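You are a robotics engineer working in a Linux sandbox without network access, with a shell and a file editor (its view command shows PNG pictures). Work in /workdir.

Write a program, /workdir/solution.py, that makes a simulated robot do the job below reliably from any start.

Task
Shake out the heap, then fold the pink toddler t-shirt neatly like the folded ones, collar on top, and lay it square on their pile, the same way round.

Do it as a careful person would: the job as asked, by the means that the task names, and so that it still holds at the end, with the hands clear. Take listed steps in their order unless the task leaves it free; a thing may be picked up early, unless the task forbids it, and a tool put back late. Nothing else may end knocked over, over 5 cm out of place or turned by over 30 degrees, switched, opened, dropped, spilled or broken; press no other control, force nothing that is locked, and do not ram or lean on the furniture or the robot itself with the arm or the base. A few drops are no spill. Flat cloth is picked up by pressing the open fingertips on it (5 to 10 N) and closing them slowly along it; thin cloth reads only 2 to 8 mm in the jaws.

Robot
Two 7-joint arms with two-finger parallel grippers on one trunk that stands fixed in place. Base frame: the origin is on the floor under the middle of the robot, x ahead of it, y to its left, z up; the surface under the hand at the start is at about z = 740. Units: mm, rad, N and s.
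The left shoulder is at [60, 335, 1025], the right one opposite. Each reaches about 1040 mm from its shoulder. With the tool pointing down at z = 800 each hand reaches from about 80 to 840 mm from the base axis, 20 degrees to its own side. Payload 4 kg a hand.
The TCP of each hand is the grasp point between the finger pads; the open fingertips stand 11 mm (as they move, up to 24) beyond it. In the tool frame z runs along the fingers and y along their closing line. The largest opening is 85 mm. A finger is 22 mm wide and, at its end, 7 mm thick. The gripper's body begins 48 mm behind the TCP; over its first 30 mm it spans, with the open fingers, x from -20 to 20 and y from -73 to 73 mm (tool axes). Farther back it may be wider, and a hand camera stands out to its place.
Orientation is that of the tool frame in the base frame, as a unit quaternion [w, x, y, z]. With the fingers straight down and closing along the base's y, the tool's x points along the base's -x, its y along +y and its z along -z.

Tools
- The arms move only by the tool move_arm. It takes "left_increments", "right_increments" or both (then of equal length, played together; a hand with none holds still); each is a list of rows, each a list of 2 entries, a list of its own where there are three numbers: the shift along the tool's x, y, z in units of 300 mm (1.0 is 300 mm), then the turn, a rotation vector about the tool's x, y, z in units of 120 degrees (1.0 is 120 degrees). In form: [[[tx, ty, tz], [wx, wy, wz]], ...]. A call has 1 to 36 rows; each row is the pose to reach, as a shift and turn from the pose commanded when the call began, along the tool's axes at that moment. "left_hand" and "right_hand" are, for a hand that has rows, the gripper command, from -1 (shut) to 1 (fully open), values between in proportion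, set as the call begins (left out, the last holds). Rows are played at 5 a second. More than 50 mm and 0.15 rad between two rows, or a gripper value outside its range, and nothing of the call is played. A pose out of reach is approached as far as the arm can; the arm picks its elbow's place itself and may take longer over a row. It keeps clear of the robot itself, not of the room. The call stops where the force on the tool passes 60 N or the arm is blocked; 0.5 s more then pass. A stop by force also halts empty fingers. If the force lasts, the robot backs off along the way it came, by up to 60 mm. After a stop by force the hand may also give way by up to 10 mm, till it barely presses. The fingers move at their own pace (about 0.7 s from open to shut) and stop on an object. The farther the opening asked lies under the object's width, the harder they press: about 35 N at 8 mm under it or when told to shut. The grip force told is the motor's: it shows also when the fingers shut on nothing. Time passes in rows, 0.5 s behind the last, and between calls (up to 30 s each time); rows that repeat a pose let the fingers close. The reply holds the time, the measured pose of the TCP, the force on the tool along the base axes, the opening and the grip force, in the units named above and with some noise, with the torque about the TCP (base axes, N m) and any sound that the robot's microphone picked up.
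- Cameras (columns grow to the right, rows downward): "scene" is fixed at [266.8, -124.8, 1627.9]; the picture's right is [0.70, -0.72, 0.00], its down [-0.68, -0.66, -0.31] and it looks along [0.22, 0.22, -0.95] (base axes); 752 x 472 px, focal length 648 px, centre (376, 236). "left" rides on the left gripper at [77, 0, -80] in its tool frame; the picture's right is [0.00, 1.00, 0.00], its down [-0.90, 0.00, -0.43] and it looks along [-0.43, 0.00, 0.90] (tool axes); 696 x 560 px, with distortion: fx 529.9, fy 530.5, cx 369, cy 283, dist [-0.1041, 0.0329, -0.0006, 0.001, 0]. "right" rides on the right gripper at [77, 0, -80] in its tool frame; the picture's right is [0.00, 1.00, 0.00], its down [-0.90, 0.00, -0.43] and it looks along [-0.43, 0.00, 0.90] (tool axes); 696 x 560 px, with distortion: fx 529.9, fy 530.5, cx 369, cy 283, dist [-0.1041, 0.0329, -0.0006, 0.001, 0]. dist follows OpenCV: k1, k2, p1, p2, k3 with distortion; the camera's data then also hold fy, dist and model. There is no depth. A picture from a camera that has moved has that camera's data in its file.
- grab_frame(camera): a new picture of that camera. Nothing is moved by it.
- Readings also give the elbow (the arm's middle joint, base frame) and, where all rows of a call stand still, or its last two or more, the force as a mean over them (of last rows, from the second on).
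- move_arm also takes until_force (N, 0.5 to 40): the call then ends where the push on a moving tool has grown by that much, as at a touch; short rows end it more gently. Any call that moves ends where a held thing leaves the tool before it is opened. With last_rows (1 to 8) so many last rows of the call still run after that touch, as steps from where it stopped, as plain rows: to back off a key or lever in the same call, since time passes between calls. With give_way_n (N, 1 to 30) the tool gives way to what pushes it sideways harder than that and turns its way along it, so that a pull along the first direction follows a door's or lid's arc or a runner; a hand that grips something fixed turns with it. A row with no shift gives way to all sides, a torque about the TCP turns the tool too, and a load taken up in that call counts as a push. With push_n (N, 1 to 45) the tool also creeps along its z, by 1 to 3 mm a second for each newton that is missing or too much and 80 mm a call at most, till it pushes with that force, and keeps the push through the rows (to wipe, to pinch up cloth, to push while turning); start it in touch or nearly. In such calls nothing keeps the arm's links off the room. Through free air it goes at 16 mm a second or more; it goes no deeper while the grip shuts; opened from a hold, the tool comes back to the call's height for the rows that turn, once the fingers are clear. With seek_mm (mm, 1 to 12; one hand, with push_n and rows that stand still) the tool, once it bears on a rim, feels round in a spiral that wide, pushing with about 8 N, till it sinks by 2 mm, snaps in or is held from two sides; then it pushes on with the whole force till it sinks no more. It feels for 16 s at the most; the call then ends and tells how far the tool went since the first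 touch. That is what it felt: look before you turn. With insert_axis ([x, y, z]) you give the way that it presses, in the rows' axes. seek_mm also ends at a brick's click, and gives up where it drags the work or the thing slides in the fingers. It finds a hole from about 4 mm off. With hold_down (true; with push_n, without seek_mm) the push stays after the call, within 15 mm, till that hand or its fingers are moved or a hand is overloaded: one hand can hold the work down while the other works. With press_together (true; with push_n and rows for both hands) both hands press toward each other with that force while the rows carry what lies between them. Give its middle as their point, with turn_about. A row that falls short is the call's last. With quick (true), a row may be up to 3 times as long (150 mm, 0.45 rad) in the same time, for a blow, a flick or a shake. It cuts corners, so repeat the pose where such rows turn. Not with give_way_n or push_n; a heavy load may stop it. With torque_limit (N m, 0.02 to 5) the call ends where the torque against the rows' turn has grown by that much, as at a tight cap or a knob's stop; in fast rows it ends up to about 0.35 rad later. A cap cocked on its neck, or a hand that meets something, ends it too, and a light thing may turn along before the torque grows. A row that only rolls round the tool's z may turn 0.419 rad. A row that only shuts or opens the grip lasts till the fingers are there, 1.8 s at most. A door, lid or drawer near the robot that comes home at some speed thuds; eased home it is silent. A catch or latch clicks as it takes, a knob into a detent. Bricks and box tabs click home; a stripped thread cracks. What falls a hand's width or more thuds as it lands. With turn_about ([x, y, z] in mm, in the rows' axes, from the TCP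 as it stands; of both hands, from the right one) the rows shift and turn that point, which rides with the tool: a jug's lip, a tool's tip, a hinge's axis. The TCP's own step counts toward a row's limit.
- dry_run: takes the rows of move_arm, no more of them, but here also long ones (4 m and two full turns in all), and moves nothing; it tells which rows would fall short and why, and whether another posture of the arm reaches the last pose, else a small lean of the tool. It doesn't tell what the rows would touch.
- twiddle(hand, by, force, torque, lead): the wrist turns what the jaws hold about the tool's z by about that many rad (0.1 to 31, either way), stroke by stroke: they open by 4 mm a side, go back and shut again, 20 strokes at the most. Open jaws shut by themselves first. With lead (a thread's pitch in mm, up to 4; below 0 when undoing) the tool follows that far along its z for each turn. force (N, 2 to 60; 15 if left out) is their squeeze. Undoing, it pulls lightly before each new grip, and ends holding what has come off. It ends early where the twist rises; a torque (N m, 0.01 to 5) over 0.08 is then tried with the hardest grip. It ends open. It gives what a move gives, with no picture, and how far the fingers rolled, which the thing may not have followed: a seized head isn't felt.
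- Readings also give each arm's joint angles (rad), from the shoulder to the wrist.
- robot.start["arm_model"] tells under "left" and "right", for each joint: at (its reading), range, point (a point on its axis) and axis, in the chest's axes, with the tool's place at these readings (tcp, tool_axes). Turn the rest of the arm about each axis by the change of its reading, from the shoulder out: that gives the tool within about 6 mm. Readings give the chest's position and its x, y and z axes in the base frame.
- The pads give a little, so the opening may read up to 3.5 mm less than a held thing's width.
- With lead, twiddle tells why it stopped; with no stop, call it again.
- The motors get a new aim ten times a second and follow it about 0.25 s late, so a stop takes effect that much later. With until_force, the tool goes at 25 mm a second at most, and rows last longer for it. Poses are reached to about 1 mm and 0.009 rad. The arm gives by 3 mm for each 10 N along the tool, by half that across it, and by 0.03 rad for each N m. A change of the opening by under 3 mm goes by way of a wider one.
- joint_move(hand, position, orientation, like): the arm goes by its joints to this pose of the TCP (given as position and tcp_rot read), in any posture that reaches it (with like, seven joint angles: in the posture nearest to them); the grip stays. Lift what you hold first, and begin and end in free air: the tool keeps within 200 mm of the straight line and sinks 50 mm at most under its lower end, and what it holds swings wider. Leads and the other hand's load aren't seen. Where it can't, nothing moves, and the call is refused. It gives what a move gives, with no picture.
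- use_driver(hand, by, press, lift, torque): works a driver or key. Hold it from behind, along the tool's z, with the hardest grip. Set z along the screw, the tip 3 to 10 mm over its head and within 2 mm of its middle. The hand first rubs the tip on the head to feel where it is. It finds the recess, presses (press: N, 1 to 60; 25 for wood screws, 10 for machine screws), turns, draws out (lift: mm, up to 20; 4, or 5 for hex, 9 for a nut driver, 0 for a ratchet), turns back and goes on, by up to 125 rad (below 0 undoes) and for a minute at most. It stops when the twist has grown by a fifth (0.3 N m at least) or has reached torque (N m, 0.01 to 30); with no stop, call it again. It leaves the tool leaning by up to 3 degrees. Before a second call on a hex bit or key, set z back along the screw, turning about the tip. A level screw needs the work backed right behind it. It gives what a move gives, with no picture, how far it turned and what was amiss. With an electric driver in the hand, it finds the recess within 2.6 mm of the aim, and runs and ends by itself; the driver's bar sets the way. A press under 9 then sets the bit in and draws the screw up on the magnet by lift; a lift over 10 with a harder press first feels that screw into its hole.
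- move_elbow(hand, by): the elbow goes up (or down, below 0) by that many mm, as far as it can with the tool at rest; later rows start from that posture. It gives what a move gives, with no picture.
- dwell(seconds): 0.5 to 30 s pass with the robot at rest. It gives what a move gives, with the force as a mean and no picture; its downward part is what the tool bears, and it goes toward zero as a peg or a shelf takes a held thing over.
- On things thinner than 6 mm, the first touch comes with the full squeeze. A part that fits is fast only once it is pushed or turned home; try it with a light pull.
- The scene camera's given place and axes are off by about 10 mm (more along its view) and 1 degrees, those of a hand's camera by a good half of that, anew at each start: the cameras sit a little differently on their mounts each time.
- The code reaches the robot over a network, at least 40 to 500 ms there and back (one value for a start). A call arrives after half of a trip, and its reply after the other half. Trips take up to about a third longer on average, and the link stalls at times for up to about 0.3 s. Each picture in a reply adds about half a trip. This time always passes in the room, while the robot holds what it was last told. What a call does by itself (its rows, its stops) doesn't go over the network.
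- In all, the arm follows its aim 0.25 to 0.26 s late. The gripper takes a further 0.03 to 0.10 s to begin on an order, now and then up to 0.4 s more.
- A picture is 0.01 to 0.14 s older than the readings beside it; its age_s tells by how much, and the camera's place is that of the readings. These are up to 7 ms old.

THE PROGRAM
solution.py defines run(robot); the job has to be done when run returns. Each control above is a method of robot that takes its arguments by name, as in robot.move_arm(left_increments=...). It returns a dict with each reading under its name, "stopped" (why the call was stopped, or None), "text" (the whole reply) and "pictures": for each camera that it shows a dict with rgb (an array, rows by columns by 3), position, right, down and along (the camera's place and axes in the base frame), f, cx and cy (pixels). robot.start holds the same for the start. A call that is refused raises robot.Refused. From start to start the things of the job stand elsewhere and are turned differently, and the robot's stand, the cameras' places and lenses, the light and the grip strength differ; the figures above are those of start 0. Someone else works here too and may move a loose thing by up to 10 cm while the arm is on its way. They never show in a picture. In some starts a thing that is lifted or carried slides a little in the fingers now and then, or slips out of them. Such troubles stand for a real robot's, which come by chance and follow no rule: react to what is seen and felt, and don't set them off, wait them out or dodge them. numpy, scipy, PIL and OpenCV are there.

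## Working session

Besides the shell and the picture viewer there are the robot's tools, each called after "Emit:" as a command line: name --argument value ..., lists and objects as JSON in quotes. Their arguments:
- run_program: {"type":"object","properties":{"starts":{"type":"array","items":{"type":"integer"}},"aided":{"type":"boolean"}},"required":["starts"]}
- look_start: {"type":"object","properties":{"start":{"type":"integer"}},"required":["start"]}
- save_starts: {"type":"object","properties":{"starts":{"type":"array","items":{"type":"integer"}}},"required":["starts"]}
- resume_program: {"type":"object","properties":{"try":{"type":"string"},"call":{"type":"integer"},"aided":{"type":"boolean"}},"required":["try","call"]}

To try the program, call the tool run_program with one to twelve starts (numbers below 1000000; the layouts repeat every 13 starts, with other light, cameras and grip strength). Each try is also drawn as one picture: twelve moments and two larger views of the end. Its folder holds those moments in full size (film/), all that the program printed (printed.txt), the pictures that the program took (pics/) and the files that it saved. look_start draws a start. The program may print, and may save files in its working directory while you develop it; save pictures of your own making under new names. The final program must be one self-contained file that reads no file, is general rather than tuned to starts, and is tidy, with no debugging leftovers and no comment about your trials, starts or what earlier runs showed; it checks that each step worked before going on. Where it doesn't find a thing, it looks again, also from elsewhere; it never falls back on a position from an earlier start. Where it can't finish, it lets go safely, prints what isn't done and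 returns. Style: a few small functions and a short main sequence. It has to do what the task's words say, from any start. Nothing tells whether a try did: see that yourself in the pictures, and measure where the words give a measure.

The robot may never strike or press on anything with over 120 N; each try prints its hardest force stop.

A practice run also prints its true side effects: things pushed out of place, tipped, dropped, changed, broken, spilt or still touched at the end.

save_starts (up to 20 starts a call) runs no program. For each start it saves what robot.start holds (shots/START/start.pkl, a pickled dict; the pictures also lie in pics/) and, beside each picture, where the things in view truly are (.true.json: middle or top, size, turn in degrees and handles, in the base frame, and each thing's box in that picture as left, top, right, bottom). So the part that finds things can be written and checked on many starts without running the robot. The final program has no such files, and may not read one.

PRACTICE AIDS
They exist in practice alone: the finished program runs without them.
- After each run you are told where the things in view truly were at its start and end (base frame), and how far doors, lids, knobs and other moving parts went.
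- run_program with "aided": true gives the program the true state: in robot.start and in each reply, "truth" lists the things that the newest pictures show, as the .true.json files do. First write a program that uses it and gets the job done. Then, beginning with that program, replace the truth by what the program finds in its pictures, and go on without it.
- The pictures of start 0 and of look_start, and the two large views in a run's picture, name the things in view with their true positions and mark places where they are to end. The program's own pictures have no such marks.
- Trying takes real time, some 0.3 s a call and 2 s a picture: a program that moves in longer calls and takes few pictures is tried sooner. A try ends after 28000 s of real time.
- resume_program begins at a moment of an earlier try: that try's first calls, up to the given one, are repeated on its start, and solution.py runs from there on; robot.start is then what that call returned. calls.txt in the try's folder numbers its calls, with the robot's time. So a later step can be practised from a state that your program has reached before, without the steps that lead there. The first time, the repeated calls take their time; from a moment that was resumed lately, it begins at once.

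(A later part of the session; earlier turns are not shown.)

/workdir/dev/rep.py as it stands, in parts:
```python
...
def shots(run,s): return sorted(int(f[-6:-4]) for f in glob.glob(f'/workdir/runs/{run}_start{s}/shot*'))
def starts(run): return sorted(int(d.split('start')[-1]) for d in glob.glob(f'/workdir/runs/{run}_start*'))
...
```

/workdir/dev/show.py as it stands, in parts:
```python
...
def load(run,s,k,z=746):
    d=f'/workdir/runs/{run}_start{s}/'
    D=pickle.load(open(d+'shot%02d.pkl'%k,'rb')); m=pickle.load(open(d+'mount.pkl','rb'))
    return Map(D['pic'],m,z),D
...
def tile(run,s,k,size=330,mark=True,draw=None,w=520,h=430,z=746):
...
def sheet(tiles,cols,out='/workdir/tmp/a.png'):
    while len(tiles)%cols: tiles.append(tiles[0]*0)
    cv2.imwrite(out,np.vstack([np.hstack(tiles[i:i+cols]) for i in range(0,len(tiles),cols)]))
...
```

```bash
cd /workdir && cat dev/main.py
```

```text
# ---------------------------------------------------------------- looking

WORK = np.array([570.0, -70.0])
PARK = {"left": np.array([520, 330, 1050, 180, 0, 0.0]), "right": np.array([500, -480, 1000, -180, 0, 0.0])}
SURVEY = np.array([[580, 290, 1080, 90, 0, -10], [540, 330, 1150, 180, 25, 0], [540, 180, 1100, 260, 0, 15]], float)
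SEARCH = np.array([[556, -90], [570, 370], [556, -330], [680, 100]], float)
V = {}  # dev


class Eye:
    """The left hand's camera, calibrated from a few views of the table."""

    def __init__(self, arms):
        self.arms = arms
        pictures = [arms.reply["pictures"]["left"], *map(self.picture_from, SURVEY), self.picture_of(SEARCH[0])]
        self.mount = calibrate(pictures)
        _pickle.dump(self.mount, open("mount.pkl", "wb"))  # dev

    def picture_from(self, pose):
        self.arms.move({"left": [pose], "right": [PARK["right"]]}, step=90, quick=True, rest=1, opening=85)
        return self.arms.robot.grab_frame(camera="left")["pictures"]["left"]

    def picture_of(self, centre, height=1240):
        x, y = np.clip(centre, (520, -50), (680, 460))
        return self.picture_from(np.array([x - 36, y, height, 180, 25, bearing((600, centre[1] - y))]))

    def shirt(self, z=TABLE + 5):
        """A map with the whole shirt in it, and the shirt's mask."""
        for centre in SEARCH:
            for last in (False, False, True):
                view = Map(self.picture_of(centre), self.mount, z)
                mask = view.shirt()
                if mask.sum() < 2000:
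                    break
                if last or view.seen[cv2.dilate(mask.astype(np.uint8), disc(4)) > 0].all():
                    return view, mask
                centre = points_of(mask).mean(axis=0)
        raise Trouble("the shirt is not in sight")

    def pile(self):
        """The frames of the pile and of the board under it."""
        for centre in np.roll(SEARCH, -1, axis=0):
            for height in (1240, 1150, 1190, 1110):
                picture = self.picture_of(centre, height)
                found = find_board(Map(picture, self.mount, TABLE + 5))
                if found is None:
                    break
                board, size = found
                if height < 1240 and np.abs(size - BOARD_SIZE).max() < 15:
                    pile = find_pile(Map(picture, self.mount, PILE_TOP - 10), board)
                    if pile:
                        return pile, board
                centre = board.origin
        raise Trouble("the pile is not in sight")


# ---------------------------------------------------------------- pinching

YAW_RANGE = (25, 300)
HAND_SPHERES = np.array([[0, 0, 0, 25], [0, 35, -50, 30], [0, -35, -50, 30], [77, 0, -90, 28],
                         [0, 0, -120, 45], [45, 0, -160, 45], [0, 0, -200, 48], [0, 0, -300, 50]], float)


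def hand_spheres(pose):
    return pose[:3] + HAND_SPHERES[:, :3] @ tool_axes(pose).T


def clearance(one, other):
    radii = HAND_SPHERES[:, 3]
    return np.min(np.linalg.norm(hand_spheres(one)[:, None] - hand_spheres(other), axis=2) - radii[:, None] - radii)


def distance(hand, spot):
    return np.linalg.norm(spot - SHOULDER[hand][:2])


def handy(left, right):
    """Whether the left and the right hand can pinch these two spots at once."""
    ahead, beside = left - right
    crossing = right[1] if ahead > 0 else -left[1]
    return (np.hypot(ahead, beside) > 180 and max(distance("left", left), distance("right", right)) < 820
            and (beside > 0.5 * abs(ahead) or beside > -0.3 * abs(ahead) and crossing < 90))


def share_out(one, other):
    """The two spots as (left, right), if the hands can take them either way round."""
    return max((pair for pair in ((one, other), (other, one)) if handy(*pair)), key=lambda p: p[0][1], default=None)


def grip_poses(spots, inward, turn):
    """Poses that close along these directions, keep the hands apart and leave the wrists room to turn."""
    options = []
    for hand, apart in lean_apart(spots).items():
        hinge = normal(unit(inward[hand]))
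        if spots[hand][0] < max(spot[0] for spot in spots.values()) - 100:
            apart[0] = 1.5 * abs(apart[1])
        pose = pose_at(hand, np.r_[spots[hand], TABLE], bearing(hinge), hinge * (hinge @ apart), hinge)
        options.append([pose + [0, 0, 0, 180 * k, 0, 0] for k in range(-3, 4)])

    def cost(poses):
        total = 10 * max(0, 50 - clearance(*poses)) if len(poses) == 2 else 0
        for hand, pose in zip(spots, poses):
            for yaw in SIDE[hand] * (pose[3] + np.array([0, turn])):
                total += 20 * max(0, YAW_RANGE[0] - yaw, yaw - YAW_RANGE[1]) + 0.1 * abs(yaw - 170)
            total += 10 * max(0, TABLE + 95 - hand_spheres(pose)[3, 2])
        return total

    return dict(zip(spots, min(product(*options), key=cost)))


def aside(hand, point, by):
    """This place moved toward the hand's own side of the table."""
    return np.array([point[0], np.clip(point[1] + SIDE[hand] * by, -480, 380)])


def press_and_close(arms, hands):
    for _ in range(5):
        arms.stay(hands, 3, push_n=6)
        if all(arms.reply[hand + "_force"][2] > 3 for hand in hands):
            break
    arms.stay(hands, opening=0, push_n=6)


def pinch(arms, spots, inward, opening, turn=0.0):
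    """Pinch the cloth at a spot for each hand; a hand that stays empty tries again, farther in."""
    poses = grip_poses(spots, inward, turn)
    log("pinch", {h: np.round(p).tolist() for h, p in poses.items()}, round(clearance(*poses.values())) if len(poses) == 2 else "")  # dev
    require(len(poses) == 1 or clearance(*poses.values()) > 15, "the hands would meet")
    paths = {hand: [PARK[hand]] for hand in HANDS}
    for hand, pose in poses.items():
        pose[2] += 6 + 11 * np.sin(np.radians(np.linalg.norm(pose[4:])))
        above = pose_at(hand, np.r_[aside(hand, spots[hand], 110), 960], pose[3], pose[4:])
        paths[hand] = [above, pose + [0, 0, 75, 0, 0, 0]]
    if "left" not in spots:
        arms.move({"left": paths.pop("left")}, step=90, quick=True)
    arms.move(paths, step=90, quick=True, opening=opening, rest=1)
    arms.move({hand: [pose] for hand, pose in poses.items()}, step=5, until_force=5)
    press_and_close(arms, spots)
    for wider in (8, 16):
        empty = [hand for hand in spots if not arms.holds(hand)]
        if empty:
            log("MISSED", empty)  # dev
            arms.move({h: [arms.shifted(h, z=25)] for h in empty}, step=15)
            arms.stay(empty, opening=opening + wider)
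            arms.move({h: [arms.shifted(h, *(4 * unit(inward[h])), -20)] for h in empty}, step=10)
            press_and_close(arms, empty)
    require(all(map(arms.holds, spots)), "the fingers caught no cloth")


def let_go(arms, hands, opening=32, back=(0.0, 0.0)):
    """Open the hands and take them up and apart."""
    arms.stay(hands, opening=opening)
    paths = {}
    for hand in hands:
        tip = arms.tip(hand) + [*back, 45]
        clear = np.r_[aside(hand, tip, 60), max(tip[2], 900)]
        paths[hand] = [pose_at(hand, p, arms.pose[hand][3], arms.pose[hand][4:]) for p in (tip, clear)]
    arms.move(paths)


def set_down(arms):
    """After any trouble: lay what the hands still hold up on the middle of the table, and let go."""
    tips = {hand: arms.tip(hand) for hand in HANDS if arms.holds(hand) and arms.tip(hand)[2] > TABLE + 25}
    with suppress(Trouble):
        if tips:
            for hand in set(HANDS) - set(tips):
                let_go(arms, [hand])
                arms.move({hand: [PARK[hand]]})
            shift = WORK - np.mean([tip[:2] for tip in tips.values()], axis=0)
            arms.carry([{h: np.r_[tip[:2] + shift * part, max(tip[2], 950)] for h, tip in tips.items()} for part in (0, 1)])
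            arms.carry([{h: np.r_[tip[:2] + shift, TABLE + 50] for h, tip in tips.items()}], step=25)
    with suppress(Trouble):
        let_go(arms, HANDS)


# ---------------------------------------------------------------- shaking out and spreading

def shake(arms, hands):
    arms.play({h: [arms.shifted(h, z=-70), arms.shifted(h)] * 2 + [arms.shifted(h)] for h in hands}, quick=True)


def corner_grip(mask, tip):
    """The spot just inside a corner, and the direction into the cloth."""
    points = points_of(mask)
    inward = unit(points[np.linalg.norm(points - tip, axis=1) < 45].mean(axis=0) - tip)
    return tip + 14 * inward, inward


def hang_by_one(arms, spot, inward):
    """Lift the shirt by one spot, shake it and draw it out along the table."""
    hand = "right" if distance("right", spot) < max(720, distance("left", spot)) else "left"
    pinch(arms, {hand: spot}, {hand: inward}, 36)
    arms.carry([{hand: point} for point in (np.r_[spot, 1000], (560, 60, 1165))])
    shake(arms, [hand])
    arms.carry([{hand: point} for point in ((560, 120, 1125), (560, -290, TABLE + 11))])
    let_go(arms, [hand], 35)


def hang_by_two(arms, spots, inward, opening, turn, start, end, height):
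    """Lift the shirt by two spots, turn it, pull it taut, shake it and lay it down from start to end."""
    pinch(arms, dict(zip(HANDS, spots)), dict(zip(HANDS, inward)), opening, turn)
    chord, middle = spots[0] - spots[1], (spots[0] + spots[1]) / 2
    span = np.linalg.norm(chord) - 4

    def pair(centre, z, span, part=1.0):
        half = heading(bearing(chord) + turn * part) * span / 2
        return {hand: np.r_[centre + SIDE[hand] * half, TABLE + z] for hand in HANDS}

    arms.carry([pair(middle, 70, span, 0)])
    arms.carry([pair(middle + (WORK - middle) * part, 70 + 315 * min(1, 1.4 * part), span, part)
                for part in (1 / 3, 2 / 3, 1)], turn)
    arms.carry([pair(WORK, 385, 460)], until_force=3, step=5)
    span = np.linalg.norm(arms.tip("left") - arms.tip("right")) - 10
    log("span", span)  # dev
    arms.carry([pair(WORK, 385, span)])
    shake(arms, HANDS)
    start, end = WORK + start, WORK + end
    arms.carry([pair(start, height, span)], rest=2)
    arms.carry([pair(end - 35 * unit(end - start), 16, span), pair(end, 8, span)])
    let_go(arms, HANDS, 35)


def tip_spots(mask, tried):
    """Two corners far apart. After such a hang the one that hung lowest lies farthest away and is taken next."""
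    pairs = combinations(tips(mask, 35), 2)
    if tried[-1] == "tips":
        rim = outline(mask)
        pairs = [(rim[np.argmax(rim[:, 0])], rim[np.argmax(rim @ [-0.5, side])]) for side in (1, -1)]
    choose = min if tried[-2:] == ["tips", "tips"] else max
    pairs = filter(None, (share_out(*pair) for pair in pairs))
    return choose(pairs, key=lambda pair: np.linalg.norm(pair[0] - pair[1]), default=None)


def hang_by_tips(arms, mask, corners):
    spots, inward = zip(*(corner_grip(mask, corner) for corner in corners))
    hang_by_two(arms, spots, inward, 36, wrap(90 - bearing(spots[0] - spots[1])), (260, 0), (-130, 0), 345)


def hem_spots(mask, frame, half):
    uv = frame.of(points_of(mask))
    return share_out(*(frame.at([u, reach_of(uv, 1, -1, u) + 6]) for u in (half - 17, 17 - half)))


def hang_by_hem(arms, frame, spots):
    """Lay the shirt out sideways, so that either hand can take either shoulder."""
    turn = wrap(90 - bearing(frame.along))
    if abs(turn) > 115:
        turn = wrap(turn + 180)
    hang_by_two(arms, spots, [frame.along] * 2, 28, turn, (0, 155), (0, -225), 355)


def shoulder_spots(mask, frame, turn_over):
    uv = frame.of(points_of(mask))
    spots = [frame.at([u, reach_of(uv, 1, 1, u, 3) - 8]) for u in ((-120, 120) if turn_over else (120, -120))]
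    return spots if handy(*spots) else None


def hang_by_shoulders(arms, frame, spots):
    """Lay the shirt out with the collar away from the robot."""
    turn = wrap(90 - bearing(spots[0] - spots[1]))
    hang_by_two(arms, spots, [-frame.along] * 2, 28, turn, (-205, 0), (142, 0), 335)


def lies_ready(frame, share, mask, slack):
    """Whether the shirt lies flat enough, sleeves out, where both hands can fold it."""
    across = frame.of(points_of(mask))[:, 0]
    return (share > 1 - 0.07 * slack and mask.sum() > FLAT_AREA * (1 - 0.08 * slack)
            and min(across.max(), -across.min()) > 170 and abs(bearing(frame.along)) < 12
            and np.linalg.norm(frame.at([0, 140]) - WORK) < 45)


def open_further(arms, mask, hem, frame, face_up, tried):
    """One more hang, by the best grip that the shirt offers and that is not going round in circles."""
    points = points_of(mask)
    if np.linalg.norm(points.mean(axis=0) - WORK) > 240 or tried[-2:] == ["one", "one"]:
        inner = points_of(ndimage.distance_transform_edt(mask) > 25)
        inner = inner if len(inner) else points
        tried.append("middle")
        return hang_by_one(arms, inner[np.random.randint(len(inner))], np.array([0, 1.0]))
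    recent = tried[max([0] + [i for i, name in enumerate(tried) if name == "one"]):]
    shoulders = frame and recent.count("shoulders") < 3 and shoulder_spots(mask, frame, face_up)
    corners = hem and recent.count("hem") < 3 and hem_spots(mask, *hem)
    if frame and not shoulders and not corners and recent.count("shoulders") < 3:
        shoulders = shoulder_spots(mask, frame, not face_up)
    if shoulders:
        tried.append("shoulders")
        return hang_by_shoulders(arms, frame, shoulders)
    if corners:
        tried.append("hem")
        return hang_by_hem(arms, hem[0], corners)
    corners = "one" in recent and recent.count("tips") < 3 and tip_spots(mask, tried)
    if corners:
        tried.append("tips")
        return hang_by_tips(arms, mask, corners)
    tried.append("one")
    corner = min(tips(mask, 35), key=lambda tip: min(distance(hand, tip) for hand in HANDS) > 740 or tip[0] < 375)
    hang_by_one(arms, *corner_grip(mask, corner))


def spread(arms, eye, slack):
    """Shake the shirt out until it lies flat and face down with the collar away; its frame and mask."""
    tried = []
    while arms.reply["time"] < TIME_LIMIT:
        view, mask = eye.shirt()
        hem = find_hem(view, mask)
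        frame, share = fit_shirt(mask, hem[0]) if hem else (None, 0)
        face_up = print_area(view, mask) > 300
        log("area", mask.sum() / 100, "hem", hem and np.round(hem[0].origin).tolist(), "share", round(share, 2), "front", face_up, tried)  # dev
        if hem and not face_up and lies_ready(frame, share, mask, slack + 0.5 * max(0, tried.count("shoulders") - 1)):
            return frame, mask
        try:
            open_further(arms, mask, hem, frame if share > 0.8 else None, face_up, tried)
        except Trouble as trouble:
            print("While spreading:", trouble)
            set_down(arms)
    raise Trouble("the shirt would not lie flat")


# ---------------------------------------------------------------- folding

def fold(arms, spots, goals, opening, end_height):
    """Pinch two spots on an edge and carry them over to their goals in an arch."""
    pinch(arms, spots, {hand: goals[hand] - spots[hand] for hand in HANDS}, opening)

    def on_arch(hand, angle):
        way = goals[hand] - spots[hand]
        height = end_height * min(1, angle) + 0.4 * np.linalg.norm(way) * np.sin(angle)
        return np.r_[spots[hand] + way * (1 - np.cos(angle)) / 2, TABLE + height]

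    arms.carry([{hand: on_arch(hand, angle) for hand in HANDS}
                for angle in np.radians([15, 40, 65, 90, 115, 140, 165, 180])], step=20)
    let_go(arms, HANDS, 30)


def fold_side(arms, frame, mask, side, line):
    """Fold one side with its sleeve onto the back, at this distance from the middle."""
    uv = frame.of(points_of(mask)) * [side, 1]
    v = max(reach_of(uv, 1, -1, 112), 0) + 15
    hem = np.array([reach_of(uv, 0, 1, v, 3) - 7, v])
    sleeve = uv[uv[:, 1] > 160]
    sleeve = sleeve[np.argmax(sleeve @ [1, 0.3])] - [13, 0]
    grips = dict(zip(HANDS, (sleeve, hem)[::side]))
    mirror = line + 6  # the pinch draws the shirt this far toward the fingers
    fold(arms, {hand: frame.at([side * u, v]) for hand, (u, v) in grips.items()},
         {hand: frame.at([side * (2 * mirror - u), v]) for hand, (u, v) in grips.items()}, 24, 14)


def fold_sides(arms, eye, frame, mask, slack):
    """Fold the shirt to a strip; its frame and mask."""
    fold_side(arms, frame, mask, 1, FOLDED_SIZE[0] / 2 - 2)
    _, mask = eye.shirt()
    frame, share = fit_shirt(mask, frame, (-1,))
    left, _ = side_edges(frame, mask)
    log("first side", np.round(left), round(share, 2))  # dev
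    require(share > 0.7 and np.abs(left - FOLDED_SIZE[0] / 2).max() < 16 * slack, "the first side lies crooked")
    fold_side(arms, frame, mask, -1, FOLDED_SIZE[0] - 3 - left.mean())
    return look_at_strip(eye, frame, slack)


def look_at_strip(eye, frame, slack):
    _, mask = eye.shirt(TABLE + 8)
    frame, size = rectangle(mask, frame.along)
    frame = Frame(frame.at([0, -size[1] / 2]), frame.along)
    left, right = side_edges(frame, mask)
    slope, offset = np.polyfit(STATIONS, (left + right) / 2, 1)
    log("strip", np.round(size), np.round(left - right), np.round((left + right) / 2))  # dev
    require(abs(size[1] - LENGTH) < 16 * slack and np.abs(left - right - FOLDED_SIZE[0]).max() < 18 * slack,
            "the sides lie crooked")
    return Frame(frame.at([offset, 0]), frame.along + slope * frame.across), mask


def fold_in_half(arms, frame, mask):
    """Fold the hem up to the collar."""
    uv = frame.of(points_of(mask))
    end = 1 if V["way"] == "collar" else -1
    line = uv[:, 1].max() - FOLDED_SIZE[1] + end * 11
    spots, goals = {}, {}
    for hand in HANDS:
        u = reach_of(uv, 0, SIDE[hand], 280 if end > 0 else 40) - SIDE[hand] * 19
        v = reach_of(uv, 1, end, u, 4) - end * (13 if end > 0 else 10)
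        spots[hand], goals[hand] = frame.at([u, v]), frame.at([u, 2 * line - v])
    fold(arms, spots, goals, 30, 24)


def neat_packet(mask, along, slack):
    """The frame of the folded shirt, which has to be a well filled rectangle of the right size."""
    frame, size = rectangle(mask, along)
    log("packet", np.round(frame.origin), round(bearing(frame.along)), np.round(size), round(mask.sum() / size.prod(), 2))  # dev
    require(np.abs(size - FOLDED_SIZE).max() < 20 * slack and mask.sum() > (1 - 0.15 * slack) * size.prod(),
            "the folded shirt is untidy")
    return frame


# ---------------------------------------------------------------- onto the pile

def turn_over(arms, packet, mask, pile):
    """Pinch the fold and roll the shirt over its open end, so that the collar comes on top."""
    uv = packet.of(points_of(mask))
    end = 1 if V["way"] == "collar" else -1
    v = reach_of(uv, 1, end, 0, 30)
    u = (reach_of(uv, 0, 1, v - 30 * end) + reach_of(uv, 0, -1, v - 30 * end)) / 2
    turn = wrap(bearing(pile.along) - bearing(packet.along)) + 180
    pinch(arms, {"left": packet.at([u, v - 10 * end])}, {"left": -end * packet.along}, 30, turn)
    if end < 0:
        roll = (0, 30), (-120, 50), (-100, 110), (-30, 150), (40, 150), (110, 115), (170, 60)
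        arms.carry([{"left": np.r_[packet.at([u, v + way]), TABLE + z]} for way, z in roll], step=20)


def tow_onto(arms, pile, along):
    """Draw the shirt by its fold round the far end of the pile, then back over it, and let go."""
    radius = trail = 95
    pivot = pile.at([-radius, 130])
    here = np.r_[arms.tip("left")[:2], TABLE + 60]
    way = pivot - (here[:2] - trail * along)
    first = bearing(way) - np.degrees(np.arcsin(min(1, radius / np.linalg.norm(way))))
    last = bearing(pile.along) + 180

    def on_bend(angle):
        z = np.interp(last - angle, [20, 90], [120, 60])
        return np.r_[pivot + radius * heading(angle - 90) + trail * heading(angle), TABLE + z]

    arms.carry([{"left": here + (on_bend(first) - here) * 0.3}], first - bearing(along), step=25)
    arms.carry([{"left": on_bend(first)}], step=25)
    arms.carry([{"left": on_bend(angle)} for angle in np.linspace(first, last, 11)[1:]], last - first, step=25)
    arms.carry([{"left": np.r_[pile.at([0, v]), PILE_TOP + z]} for v, z in ((-28, 37), (-66, 14))], step=15)
    let_go(arms, ["left"], 30, -40 * pile.along)


def check_on_pile(eye, pile, board, slack):
    picture = eye.picture_of(board.origin, 1150)
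    found = find_board(Map(picture, eye.mount, TABLE + 5))
    view = Map(picture, eye.mount, PILE_TOP + 15)
    mask = view.shirt()
    require(found and mask.any() and np.linalg.norm(found[0].origin - board.origin) < 15, "the shirt missed the pile")
    packet = neat_packet(mask, pile.along, 1.2 * slack)
    log("final", np.round(pile.of(packet.origin)), round(wrap(bearing(packet.along) - bearing(pile.along))), print_area(view, mask))  # dev
    require(print_area(view, mask) > 200, "the collar is not on top")
    require(np.linalg.norm(packet.origin - pile.origin) < 16 * slack
            and abs(wrap(bearing(packet.along) - bearing(pile.along))) < 9 * slack, "the shirt is not square on the pile")


# ---------------------------------------------------------------- the job

def fold_and_stack(arms, eye, slack):
    frame, mask = spread(arms, eye, slack)
    frame, mask = fold_sides(arms, eye, frame, mask, slack)
    fold_in_half(arms, frame, mask)
    pile, board = eye.pile()
    _, mask = eye.shirt(TABLE + 12)
    packet = neat_packet(mask, frame.along, slack)
    turn_over(arms, packet, mask, pile)
    tow_onto(arms, pile, packet.along)
    check_on_pile(eye, pile, board, slack)


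def run(robot):
    V.update(way=["flip", "collar"][int(robot.start["left_position"][2] > 1046)]); log("variant", V)  # dev
    arms = Arms(robot)
    eye = Eye(arms)
    for slack in np.arange(1, 2.5, 0.25):
        try:
            fold_and_stack(arms, eye, slack)
            print("The shirt lies folded on the pile.")
            return
        except Trouble as trouble:
            print("Trouble:", trouble)
            set_down(arms)
        if arms.reply["time"] > TIME_LIMIT - 150:
            break
    print("Not done: the shirt does not lie neatly folded on the pile.")
```

```bash
cd /workdir && cat dev/log.py dev/show.py dev/rep.py; wc dev/*.py
```

```text
# ---- development logging
import time as _time, pickle as _pickle, traceback as _tb, sys as _sys
_LOG = []
_T0 = _time.time()
def log(*a):
    _LOG.append(" ".join(str(x) for x in a))
    open("log.txt", "w").write("\n".join(_LOG) + "\n")
def truth_of(r):
    for t in r.get("truth", []) or []:
        if "pink" in t["name"]:
            return t
class Spy:
    def __init__(self, robot):
        self.r = robot; self.start = robot.start; self.Refused = robot.Refused; self.n = 0; self.truth = truth_of(robot.start); self.shots = 0
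    def __getattr__(self, name):
        f = getattr(self.r, name)
        def call(**kw):
            r = f(**kw); self.n += 1
            fr = _sys._getframe(1); names = []
            while fr and len(names) < 6:
                if fr.f_code.co_name not in ("play", "move", "stay", "<module>", "call", "carry", "picture_from", "picture_of"): names.append(fr.f_code.co_name)
                fr = fr.f_back
            self.truth = truth_of(r) or self.truth
            if name == "grab_frame":
                self.shots += 1
                p = dict(r["pictures"][kw["camera"]])
                _pickle.dump(dict(pic=p, truth=r.get("truth"), where=names), open("shot%02d.pkl" % self.shots, "wb"))
                log("#%d %s shot%02d" % (self.n, "<".join(names[:3]), self.shots), self.truth and (self.truth["lies_open"], self.truth["own_corners"], self.truth["neck"], self.truth["top_z"]))
            elif "time" in r:
                s = "#%d %s t=%.1f r=%.0f" % (self.n, "<".join(names[:2]), r["time"], _time.time() - _T0)
                for h in HANDS:
                    if h + "_increments" in kw or kw.get("hand") == h:
                        s += " | %s %s F%s w%.1f e%.0f" % (h[0], np.round(r[h + "_position"]).astype(int).tolist(), np.round(r[h + "_force"], 1).tolist(), r[h + "_gripper_width"], r[h + "_elbow"][1])
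                extra = [l for l in r["text"].split("\n") if not l.startswith(("time", "left_", "right_", "chest", "left joints allow", "right joints allow", "truth", "stops so far"))]
                log(s, " ; ".join(extra)[:260])
            return r
        return call
def print(*a):
    log("PRINT", *a); _sys.stdout.write(" ".join(map(str, a)) + "\n")
_run = run
def run(robot):
    try:
        _run(Spy(robot))
    except Exception:
        log(_tb.format_exc()); print(_tb.format_exc()[-600:])
import sys,glob,pickle
exec(open('/workdir/dev/base.py').read())
def load(run,s,k,z=746):
    d=f'/workdir/runs/{run}_start{s}/'
    D=pickle.load(open(d+'shot%02d.pkl'%k,'rb')); m=pickle.load(open(d+'mount.pkl','rb'))
    return Map(D['pic'],m,z),D
def px(p): return (int(round(MAP_CORNER[1]-p[1])),int(round(MAP_CORNER[0]-p[0])))
def truth(D):
    for t in D['truth'] or []:
        if 'pink' in t['name']: return t
def tile(run,s,k,size=330,mark=True,draw=None,w=520,h=430,z=746):
    try: M,D=load(run,s,k,z)
    except FileNotFoundError: return np.zeros((int(size*h/w),size,3),'u1')
    im=M.rgb[:,:,::-1].copy(); t=truth(D); mask=M.shirt()
    if t and mark:
        for p,c in zip(t['own_corners']+[t['neck']],[(255,0,0),(255,200,0),(0,200,0),(0,255,255),(0,0,255)]): cv2.circle(im,px(p),7,c,2)
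    if draw: draw(im,M,D)
    P=points_of(mask) if mask.any() else np.array([[550.,0]]); cx,cy=px((P.min(0)+P.max(0))/2)
    im=cv2.getRectSubPix(im,(w,h),(cx,cy)); im=cv2.resize(im,(size,int(size*h/w)),interpolation=cv2.INTER_AREA if size<w else cv2.INTER_CUBIC)
    cv2.putText(im,f'{s}:{k} {mask.sum()/100:.0f} '+(str(t['lies_open']) if t else ''),(3,14),0,.45,(0,255,255),1)
    return im
def sheet(tiles,cols,out='/workdir/tmp/a.png'):
    while len(tiles)%cols: tiles.append(tiles[0]*0)
    cv2.imwrite(out,np.vstack([np.hstack(tiles[i:i+cols]) for i in range(0,len(tiles),cols)]))
if __name__=='__main__':
    run=sys.argv[1]; ss=sys.argv[2].split(','); ks=[int(k) for k in sys.argv[3].split(',')]; size=int(sys.argv[4]); cols=int(sys.argv[5])
    sheet([tile(run,s,k,size) for s in ss for k in ks],cols)
import sys; sys.path.insert(0,'/workdir/dev')
from show import *
import re,os
def shots(run,s): return sorted(int(f[-6:-4]) for f in glob.glob(f'/workdir/runs/{run}_start{s}/shot*'))
def starts(run): return sorted(int(d.split('start')[-1]) for d in glob.glob(f'/workdir/runs/{run}_start*'))
def events(run):
    for s in starts(run):
        L=open(f'/workdir/runs/{run}_start{s}/log.txt').read().split('\n')
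        for l in L:
            if ('stopped' in l and 'as much as was asked' not in l) or 'short' in l or 'Trouble' in l or 'MISSED' in l or 'thud' in l: print(s,re.sub(r' r=\d+','',l)[:230])
def left_shots(run,s): return [k for k in shots(run,s) if 'fy' in pickle.load(open(f'/workdir/runs/{run}_start{s}/shot%02d.pkl'%k,'rb'))['pic'] ]
   291   1506  12857 dev/base.py
    20     70    827 dev/e1.py
    31    167   1307 dev/e2.py
    35    214   1847 dev/e3.py
   160    838   6936 dev/e4.py
   228   1225   9792 dev/e5.py
   287   1612  12494 dev/e6.py
   324   1902  14450 dev/e7.py
    38    204   2749 dev/fake.py
    46    146   2350 dev/kin.py
    22     94   1252 dev/kin2.py
   112    630   4549 dev/lib0.py
    47    257   2372 dev/log.py
   472   2777  21969 dev/main.py
    13     32    672 dev/mont.py
    11     80    748 dev/rep.py
   136    789   6304 dev/see.py
    27    102   1614 dev/show.py
    28     73   1379 dev/vis.py
  2328  12718 106468 total
```

```bash
cd /workdir && ls runs/010_start13 runs/010_start20 && cat > tmp/fin.py <<'E'
import sys; sys.path.insert(0,'/workdir/dev')
from rep import *
run=sys.argv[1]
T=[]
for s in starts(run):
    ks=[k for k in shots(run,s) if 'check_on_pile' in pickle.load(open(f'/workdir/runs/{run}_start{s}/shot%02d.pkl'%k,'rb'))['where']]
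    for k in ks: T.append(tile(run,s,k,380,mark=False,w=340,h=320,z=797))
sheet(T,4)
E
python3 tmp/fin.py 010
```

```text
runs/010_start13:
calls.txt
film.png
log.txt
mount.pkl
printed.txt
shot01.pkl
shot02.pkl
shot03.pkl
shot04.pkl
shot05.pkl
shot06.pkl
shot07.pkl
shot08.pkl
shot09.pkl
shot10.pkl
shot11.pkl
shot12.pkl
shot13.pkl
shot14.pkl
shot15.pkl
shot16.pkl
shot17.pkl
shot18.pkl
shot19.pkl
shot20.pkl
shot21.pkl
solution.py

runs/010_start20:
calls.txt
film.png
log.txt
mount.pkl
printed.txt
shot01.pkl
shot02.pkl
shot03.pkl
shot04.pkl
shot05.pkl
shot06.pkl
shot07.pkl
shot08.pkl
shot09.pkl
shot10.pkl
shot11.pkl
shot12.pkl
shot13.pkl
shot14.pkl
shot15.pkl
shot16.pkl
shot17.pkl
shot18.pkl
shot19.pkl
solution.py
```

View /workdir/tmp/a.png

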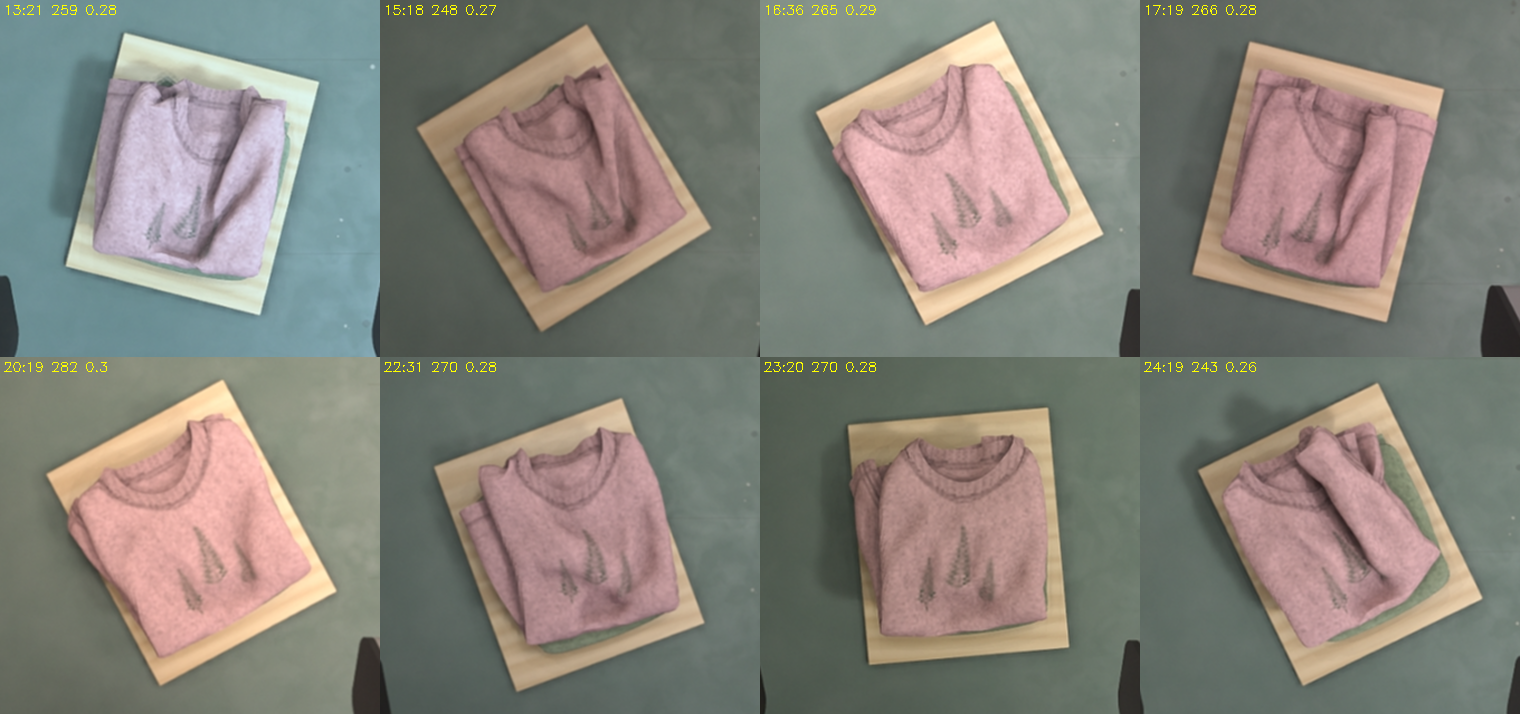

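View /workdir/start0/pics/000_scene.png

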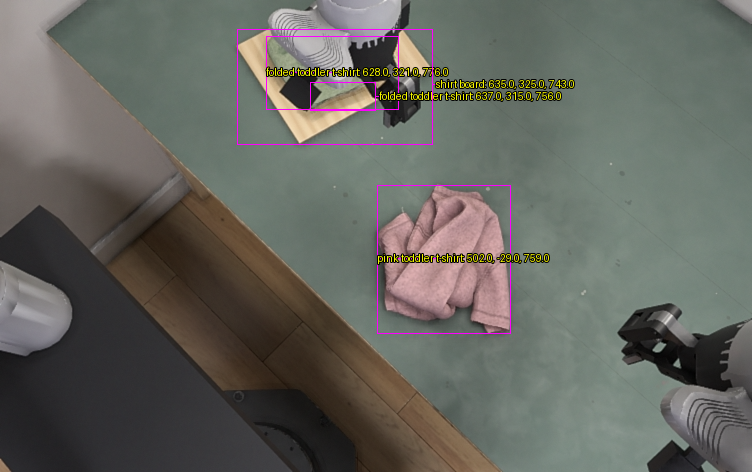

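```bash
cd /workdir && for s in 13 14 15 16 17 18 19 20 21 22 23 24; do echo "== $s"; grep -E "^area|shot|PRINT|^first|^strip|^packet|^final|MISSED" runs/010_start$s/log.txt | awk '/shot/{match($0,/shot[0-9]+/); sh=substr($0,RSTART+4,2); next} {print sh, $0}' | sed -E "s/\[('[a-z]+', )*'([a-z]+)'\]/after \2/" | cut -c1-110; done
```

```text
== 13
05 area 305.27 hem None share 0 front False []
06 area 471.15 hem None share 0 front False after one
08 area 683.11 hem None share 0 front False after tips
10 area 645.29 hem [656.0, -73.0] share 0.66 front False after tips
11 area 892.15 hem [590.0, -316.0] share 1.0 front True after hem
12 area 820.71 hem [444.0, -71.0] share 0.73 front False after shoulders
13 area 901.26 hem [570.0, -309.0] share 1.0 front False after hem
14 area 907.46 hem [428.0, -90.0] share 0.85 front False after shoulders
15 area 923.66 hem [430.0, -74.0] share 0.93 front False after shoulders
16 first side [80. 80. 79. 78. 76.] 0.98
17 strip [161. 346.] [159. 160. 156. 150. 151.] [-1.  0.  0. -1. -3.]
20 packet [509. -77.] 3 [168. 174.] 0.92
21 packet [633. 327.] -7 [164. 170.] 0.92
21 final [8. 6.] 7 318
21 PRINT The shirt lies folded on the pile.
== 14
05 area 232.96 hem None share 0 front False []
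06 area 442.17 hem None share 0 front True after one
08 area 491.34 hem None share 0 front False after tips
10 area 579.58 hem [529.0, -200.0] share 0.46 front False after tips
10 PRINT While spreading: stopped in row 2 (right hand): the force on the tool passed its limit at 84 N (the r
11 area 358.92 hem None share 0 front False after hem
11 PRINT While spreading: stopped in row 4 (right hand): the arm was blocked; the commanded pose is now the me
12 area 276.78 hem None share 0 front False after tips
12 PRINT While spreading: stopped in row 10 (right hand): the arm was blocked; the commanded pose is now the m
13 area 215.61 hem None share 0 front False after one
13 PRINT While spreading: stopped in row 2 (right hand): the held thing left the tool; the commanded pose is n
14 area 198.62 hem None share 0 front False after tips
14 PRINT While spreading: stopped in row 2 (right hand): the held thing left the tool; the commanded pose is n
15 area 251.01 hem None share 0 front False after tips
15 PRINT While spreading: stopped in row 2 (right hand): the held thing left the tool; the commanded pose is n
16 area 285.08 hem None share 0 front False after tips
16 PRINT While spreading: stopped in row 5 (right hand): the held thing left the tool; the commanded pose is n
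17 area 288.19 hem None share 0 front False after one
17 PRINT While spreading: stopped in row 4 (right hand): the held thing left the tool; the commanded pose is n
18 area 240.11 hem None share 0 front False after tips
18 MISSED after right
18 PRINT While spreading: stopped in row 2 (right hand): the held thing left the tool; the commanded pose is n
19 area 253.11 hem None share 0 front False after tips
19 PRINT While spreading: stopped in row 12 (left hand): the arm was blocked; the commanded pose is now the me
20 area 319.35 hem None share 0 front False after tips
20 PRINT While spreading: stopped in row 3 (right hand): the held thing left the tool; the commanded pose is n
21 area 343.16 hem None share 0 front False after one
21 PRINT While spreading: stopped in row 4 (right hand): the arm was blocked; the commanded pose is now the me
22 area 411.64 hem None share 0 front False after tips
22 PRINT While spreading: stopped in row 3 (right hand): the held thing left the tool; the commanded pose is n
22 PRINT Trouble: the shirt would not lie flat
22 PRINT Not done: the shirt does not lie neatly folded on the pile.
== 15
05 area 232.72 hem None share 0 front False []
06 area 498.94 hem None share 0 front True after one
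08 area 693.41 hem None share 0 front True after tips
10 area 641.87 hem [644.0, -92.0] share 0.69 front False after tips
11 area 875.73 hem [587.0, -316.0] share 1.0 front False after hem
12 area 935.65 hem [417.0, -64.0] share 1.0 front False after shoulders
13 first side [74. 74. 74. 76. 77.] 1.0
14 strip [156. 346.] [155. 155. 153. 151. 155.] [-0.  0.  2.  2. -0.]
17 packet [497. -69.] -2 [159. 171.] 0.91
18 packet [626. 363.] 28 [158. 166.] 0.94
18 final [1. 4.] -4 603
18 PRINT The shirt lies folded on the pile.
== 16
05 area 305.16 hem None share 0 front False []
06 area 412.85 hem None share 0 front False after one
08 area 634.83 hem None share 0 front False after tips
11 area 615.42 hem [642.0, -74.0] share 0.66 front False after tips
13 area 798.49 hem None share 0 front True after hem
15 area 515.02 hem [573.0, -18.0] share 0.46 front False after tips
15 MISSED after left
17 area 659.04 hem [594.0, -46.0] share 0.7 front False after hem
18 area 938.42 hem None share 0 front True after hem
19 area 519.32 hem [506.0, -188.0] share 0.37 front True after one
21 area 911.08 hem [597.0, -8.0] share 0.94 front True after hem
22 area 924.5 hem None share 0 front False after hem
25 area 549.9 hem None share 0 front False after tips
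28 area 632.6 hem [650.0, -66.0] share 0.73 front False after tips
29 area 912.42 hem [569.0, -306.0] share 1.0 front False after hem
30 area 943.46 hem [423.0, -65.0] share 1.0 front False after shoulders
31 first side [84. 83. 82. 82. 82.] 1.0
32 strip [155. 348.] [154. 154. 151. 147. 148.] [-0. -0. -1. -1. -3.]
35 packet [665. -71.] -1 [155. 174.] 0.93
36 packet [534. 345.] 27 [166. 178.] 0.89
36 final [14.  8.] -1 1179
36 PRINT Trouble: the shirt is not square on the pile
36 PRINT Not done: the shirt does not lie neatly folded on the pile.
== 17
05 area 234.1 hem None share 0 front False []
06 area 405.39 hem None share 0 front False after one
08 area 687.74 hem None share 0 front True after tips
11 area 645.65 hem [650.0, -83.0] share 0.7 front False after tips
12 area 887.41 hem [570.0, -310.0] share 1.0 front False after hem
13 area 936.06 hem [424.0, -68.0] share 1.0 front False after shoulders
14 first side [85. 81. 77. 76. 78.] 1.0
15 strip [162. 345.] [162. 157. 152. 148. 147.] [-0. -0. -1. -5. -8.]
18 packet [509. -63.] 0 [165. 161.] 0.94
19 packet [654. 353.] -16 [167. 169.] 0.93
19 final [-2.  9.] -2 755
19 PRINT The shirt lies folded on the pile.
== 18
05 area 231.2 hem None share 0 front False []
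06 area 500.88 hem None share 0 front True after one
08 area 713.06 hem None share 0 front True after tips
11 area 678.59 hem [663.0, -90.0] share 0.66 front False after tips
12 area 882.8 hem [586.0, -316.0] share 1.0 front False after hem
13 area 941.84 hem [422.0, -68.0] share 1.0 front False after shoulders
14 first side [81. 78. 78. 78. 79.] 1.0
15 strip [163. 346.] [162. 160. 157. 153. 154.] [ 0. -0. -1. -1. -4.]
18 packet [500. -69.] 2 [172. 152.] 0.96
18 PRINT Trouble: the folded shirt is untidy
19 area 256.68 hem None share 0 front True []
20 area 310.27 hem None share 0 front False after one
21 area 208.03 hem None share 0 front False after tips
22 area 323.27 hem None share 0 front False after one
24 area 318.72 hem None share 0 front False after tips
26 area 504.32 hem [582.0, -173.0] share 0.6 front False after tips
27 area 803.31 hem None share 0 front True after hem
27 PRINT Trouble: the shirt would not lie flat
27 PRINT Not done: the shirt does not lie neatly folded on the pile.
== 19
05 area 303.62 hem None share 0 front False []
06 area 413.31 hem None share 0 front False after one
08 area 719.45 hem [648.0, -101.0] share 0.73 front False after tips
09 area 896.01 hem [570.0, -324.0] share 1.0 front True after hem
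10 area 896.15 hem [437.0, -78.0] share 0.75 front False after shoulders
11 area 877.57 hem [567.0, -312.0] share 1.0 front False after hem
12 area 942.54 hem [425.0, -86.0] share 0.99 front False after shoulders
13 first side [80. 76. 74. 72. 71.] 0.99
14 strip [170. 350.] [167. 169. 169. 164. 161.] [1. 0. 0. 1. 1.]
14 PRINT Trouble: the cloth slipped out of the fingers
15 area 286.88 hem None share 0 front True []
16 area 292.83 hem None share 0 front True after one
17 area 251.27 hem None share 0 front True after tips
18 area 399.07 hem None share 0 front False after tips
19 area 700.38 hem [414.0, -66.0] share 0.7 front True after tips
20 area 782.76 hem None share 0 front True after hem
21 area 443.58 hem None share 0 front False after one
21 PRINT Trouble: the shirt would not lie flat
21 PRINT Not done: the shirt does not lie neatly folded on the pile.
== 20
05 area 232.68 hem None share 0 front False []
06 area 593.35 hem None share 0 front True after one
08 area 684.51 hem None share 0 front True after tips
11 area 676.23 hem [667.0, -92.0] share 0.69 front False after tips
12 area 875.1 hem [574.0, -313.0] share 1.0 front False after hem
13 area 944.61 hem [422.0, -67.0] share 1.0 front False after shoulders
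14 first side [82. 78. 79. 77. 80.] 1.0
15 strip [169. 343.] [166. 165. 162. 158. 159.] [ 1. -2. -1. -3. -5.]
18 packet [666. -78.] -6 [168. 175.] 0.93
19 packet [595. 460.] 29 [180. 176.] 0.88
19 final [9. 6.] 1 1070
19 PRINT The shirt lies folded on the pile.
== 21
05 area 302.49 hem None share 0 front False []
06 area 432.11 hem None share 0 front True after one
08 area 859.46 hem [662.0, -95.0] share 0.77 front True after tips
08 PRINT Trouble: stopped in row 6 (left hand): the arm was blocked; the commanded pose is now the measured on
10 area 322.0 hem None share 0 front False []
11 area 323.05 hem None share 0 front False after middle
12 area 314.32 hem None share 0 front False after one
15 area 518.11 hem None share 0 front False after tips
17 area 600.26 hem [524.0, -220.0] share 0.41 front False after tips
18 area 812.87 hem [602.0, -298.0] share 0.46 front True after hem
20 area 533.97 hem None share 0 front False after tips
21 area 322.59 hem None share 0 front True after one
23 area 507.65 hem None share 0 front False after tips
25 area 645.78 hem [638.0, -92.0] share 0.73 front False after tips
25 PRINT Trouble: the shirt would not lie flat
25 PRINT Not done: the shirt does not lie neatly folded on the pile.
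== 22
05 area 236.61 hem None share 0 front False []
06 area 521.78 hem None share 0 front False after one
09 area 560.0 hem None share 0 front True after tips
12 area 646.45 hem [648.0, -66.0] share 0.64 front False after tips
13 area 905.89 hem [576.0, -308.0] share 1.0 front False after hem
14 area 948.46 hem [420.0, -48.0] share 0.96 front False after shoulders
14 MISSED after right
15 first side [64. 70. 72. 73. 74.] 0.99
15 PRINT Trouble: the first side lies crooked
16 area 711.01 hem None share 0 front False []
17 area 492.86 hem None share 0 front False after one
20 area 673.8 hem None share 0 front False after tips
23 area 664.81 hem [654.0, -91.0] share 0.73 front False after tips
24 area 929.67 hem [574.0, -310.0] share 0.95 front True after hem
25 area 944.35 hem [424.0, -81.0] share 1.0 front False after shoulders
26 first side [85. 83. 80. 80. 83.] 1.0
27 strip [157. 344.] [156. 154. 149. 146. 147.] [-0.  1.  1.  4.  5.]
27 MISSED after right
30 packet [500. -82.] 0 [168. 179.] 0.87
31 packet [536. 357.] 15 [178. 175.] 0.85
31 final [ 3. 14.] -5 778
31 PRINT The shirt lies folded on the pile.
== 23
05 area 306.58 hem None share 0 front False []
06 area 439.22 hem None share 0 front False after one
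09 area 691.58 hem None share 0 front False after tips
12 area 653.07 hem [663.0, -55.0] share 0.66 front False after tips
13 area 893.62 hem [568.0, -311.0] share 1.0 front True after hem
14 area 927.6 hem [436.0, -71.0] share 1.0 front False after shoulders
15 first side [83. 84. 82. 80. 78.] 1.0
16 strip [160. 349.] [158. 159. 157. 152. 148.] [-1.  0. -1. -2. -2.]
19 packet [677. -65.] -4 [163. 177.] 0.9
20 packet [553. 463.] 8 [171. 178.] 0.87
20 final [ 8. 10.] 3 1049
20 PRINT The shirt lies folded on the pile.
== 24
05 area 236.52 hem None share 0 front False []
06 area 551.62 hem None share 0 front False after one
09 area 548.06 hem None share 0 front True after tips
11 area 683.01 hem [668.0, -79.0] share 0.72 front False after tips
12 area 902.8 hem [582.0, -308.0] share 1.0 front False after hem
13 area 951.71 hem [426.0, -73.0] share 1.0 front False after shoulders
14 first side [86. 83. 82. 81. 80.] 0.98
15 strip [162. 347.] [161. 160. 159. 156. 155.] [-0. -0. -1.  0. -0.]
15 MISSED after left
18 packet [506. -62.] 0 [178. 184.] 0.86
19 packet [580. 359.] 27 [156. 178.] 0.86
19 final [10. 17.] 2 571
19 PRINT Trouble: the shirt is not square on the pile
21 area 289.85 hem None share 0 front True []
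22 area 232.02 hem None share 0 front False after middle
23 area 460.51 hem None share 0 front False after one
26 area 561.31 hem None share 0 front False after tips
28 area 670.06 hem [656.0, -56.0] share 0.72 front False after tips
28 PRINT Trouble: the shirt would not lie flat
28 PRINT Not done: the shirt does not lie neatly folded on the pile.
```

```bash
cd /workdir && cat > tmp/s1.py <<'E'
import sys; sys.path.insert(0,'/workdir/dev')
from rep import *
L=[(16,11),(16,13),(16,17),(16,18),(16,21),(16,22),(18,26),(18,27),(19,19),(19,20),(13,11),(13,12),(13,14),(19,9),(19,10),(21,18)]
sheet([tile('010',s,k,400,w=560,h=480) for s,k in L],4)
E
python3 tmp/s1.py
```

```text
(no output)
```

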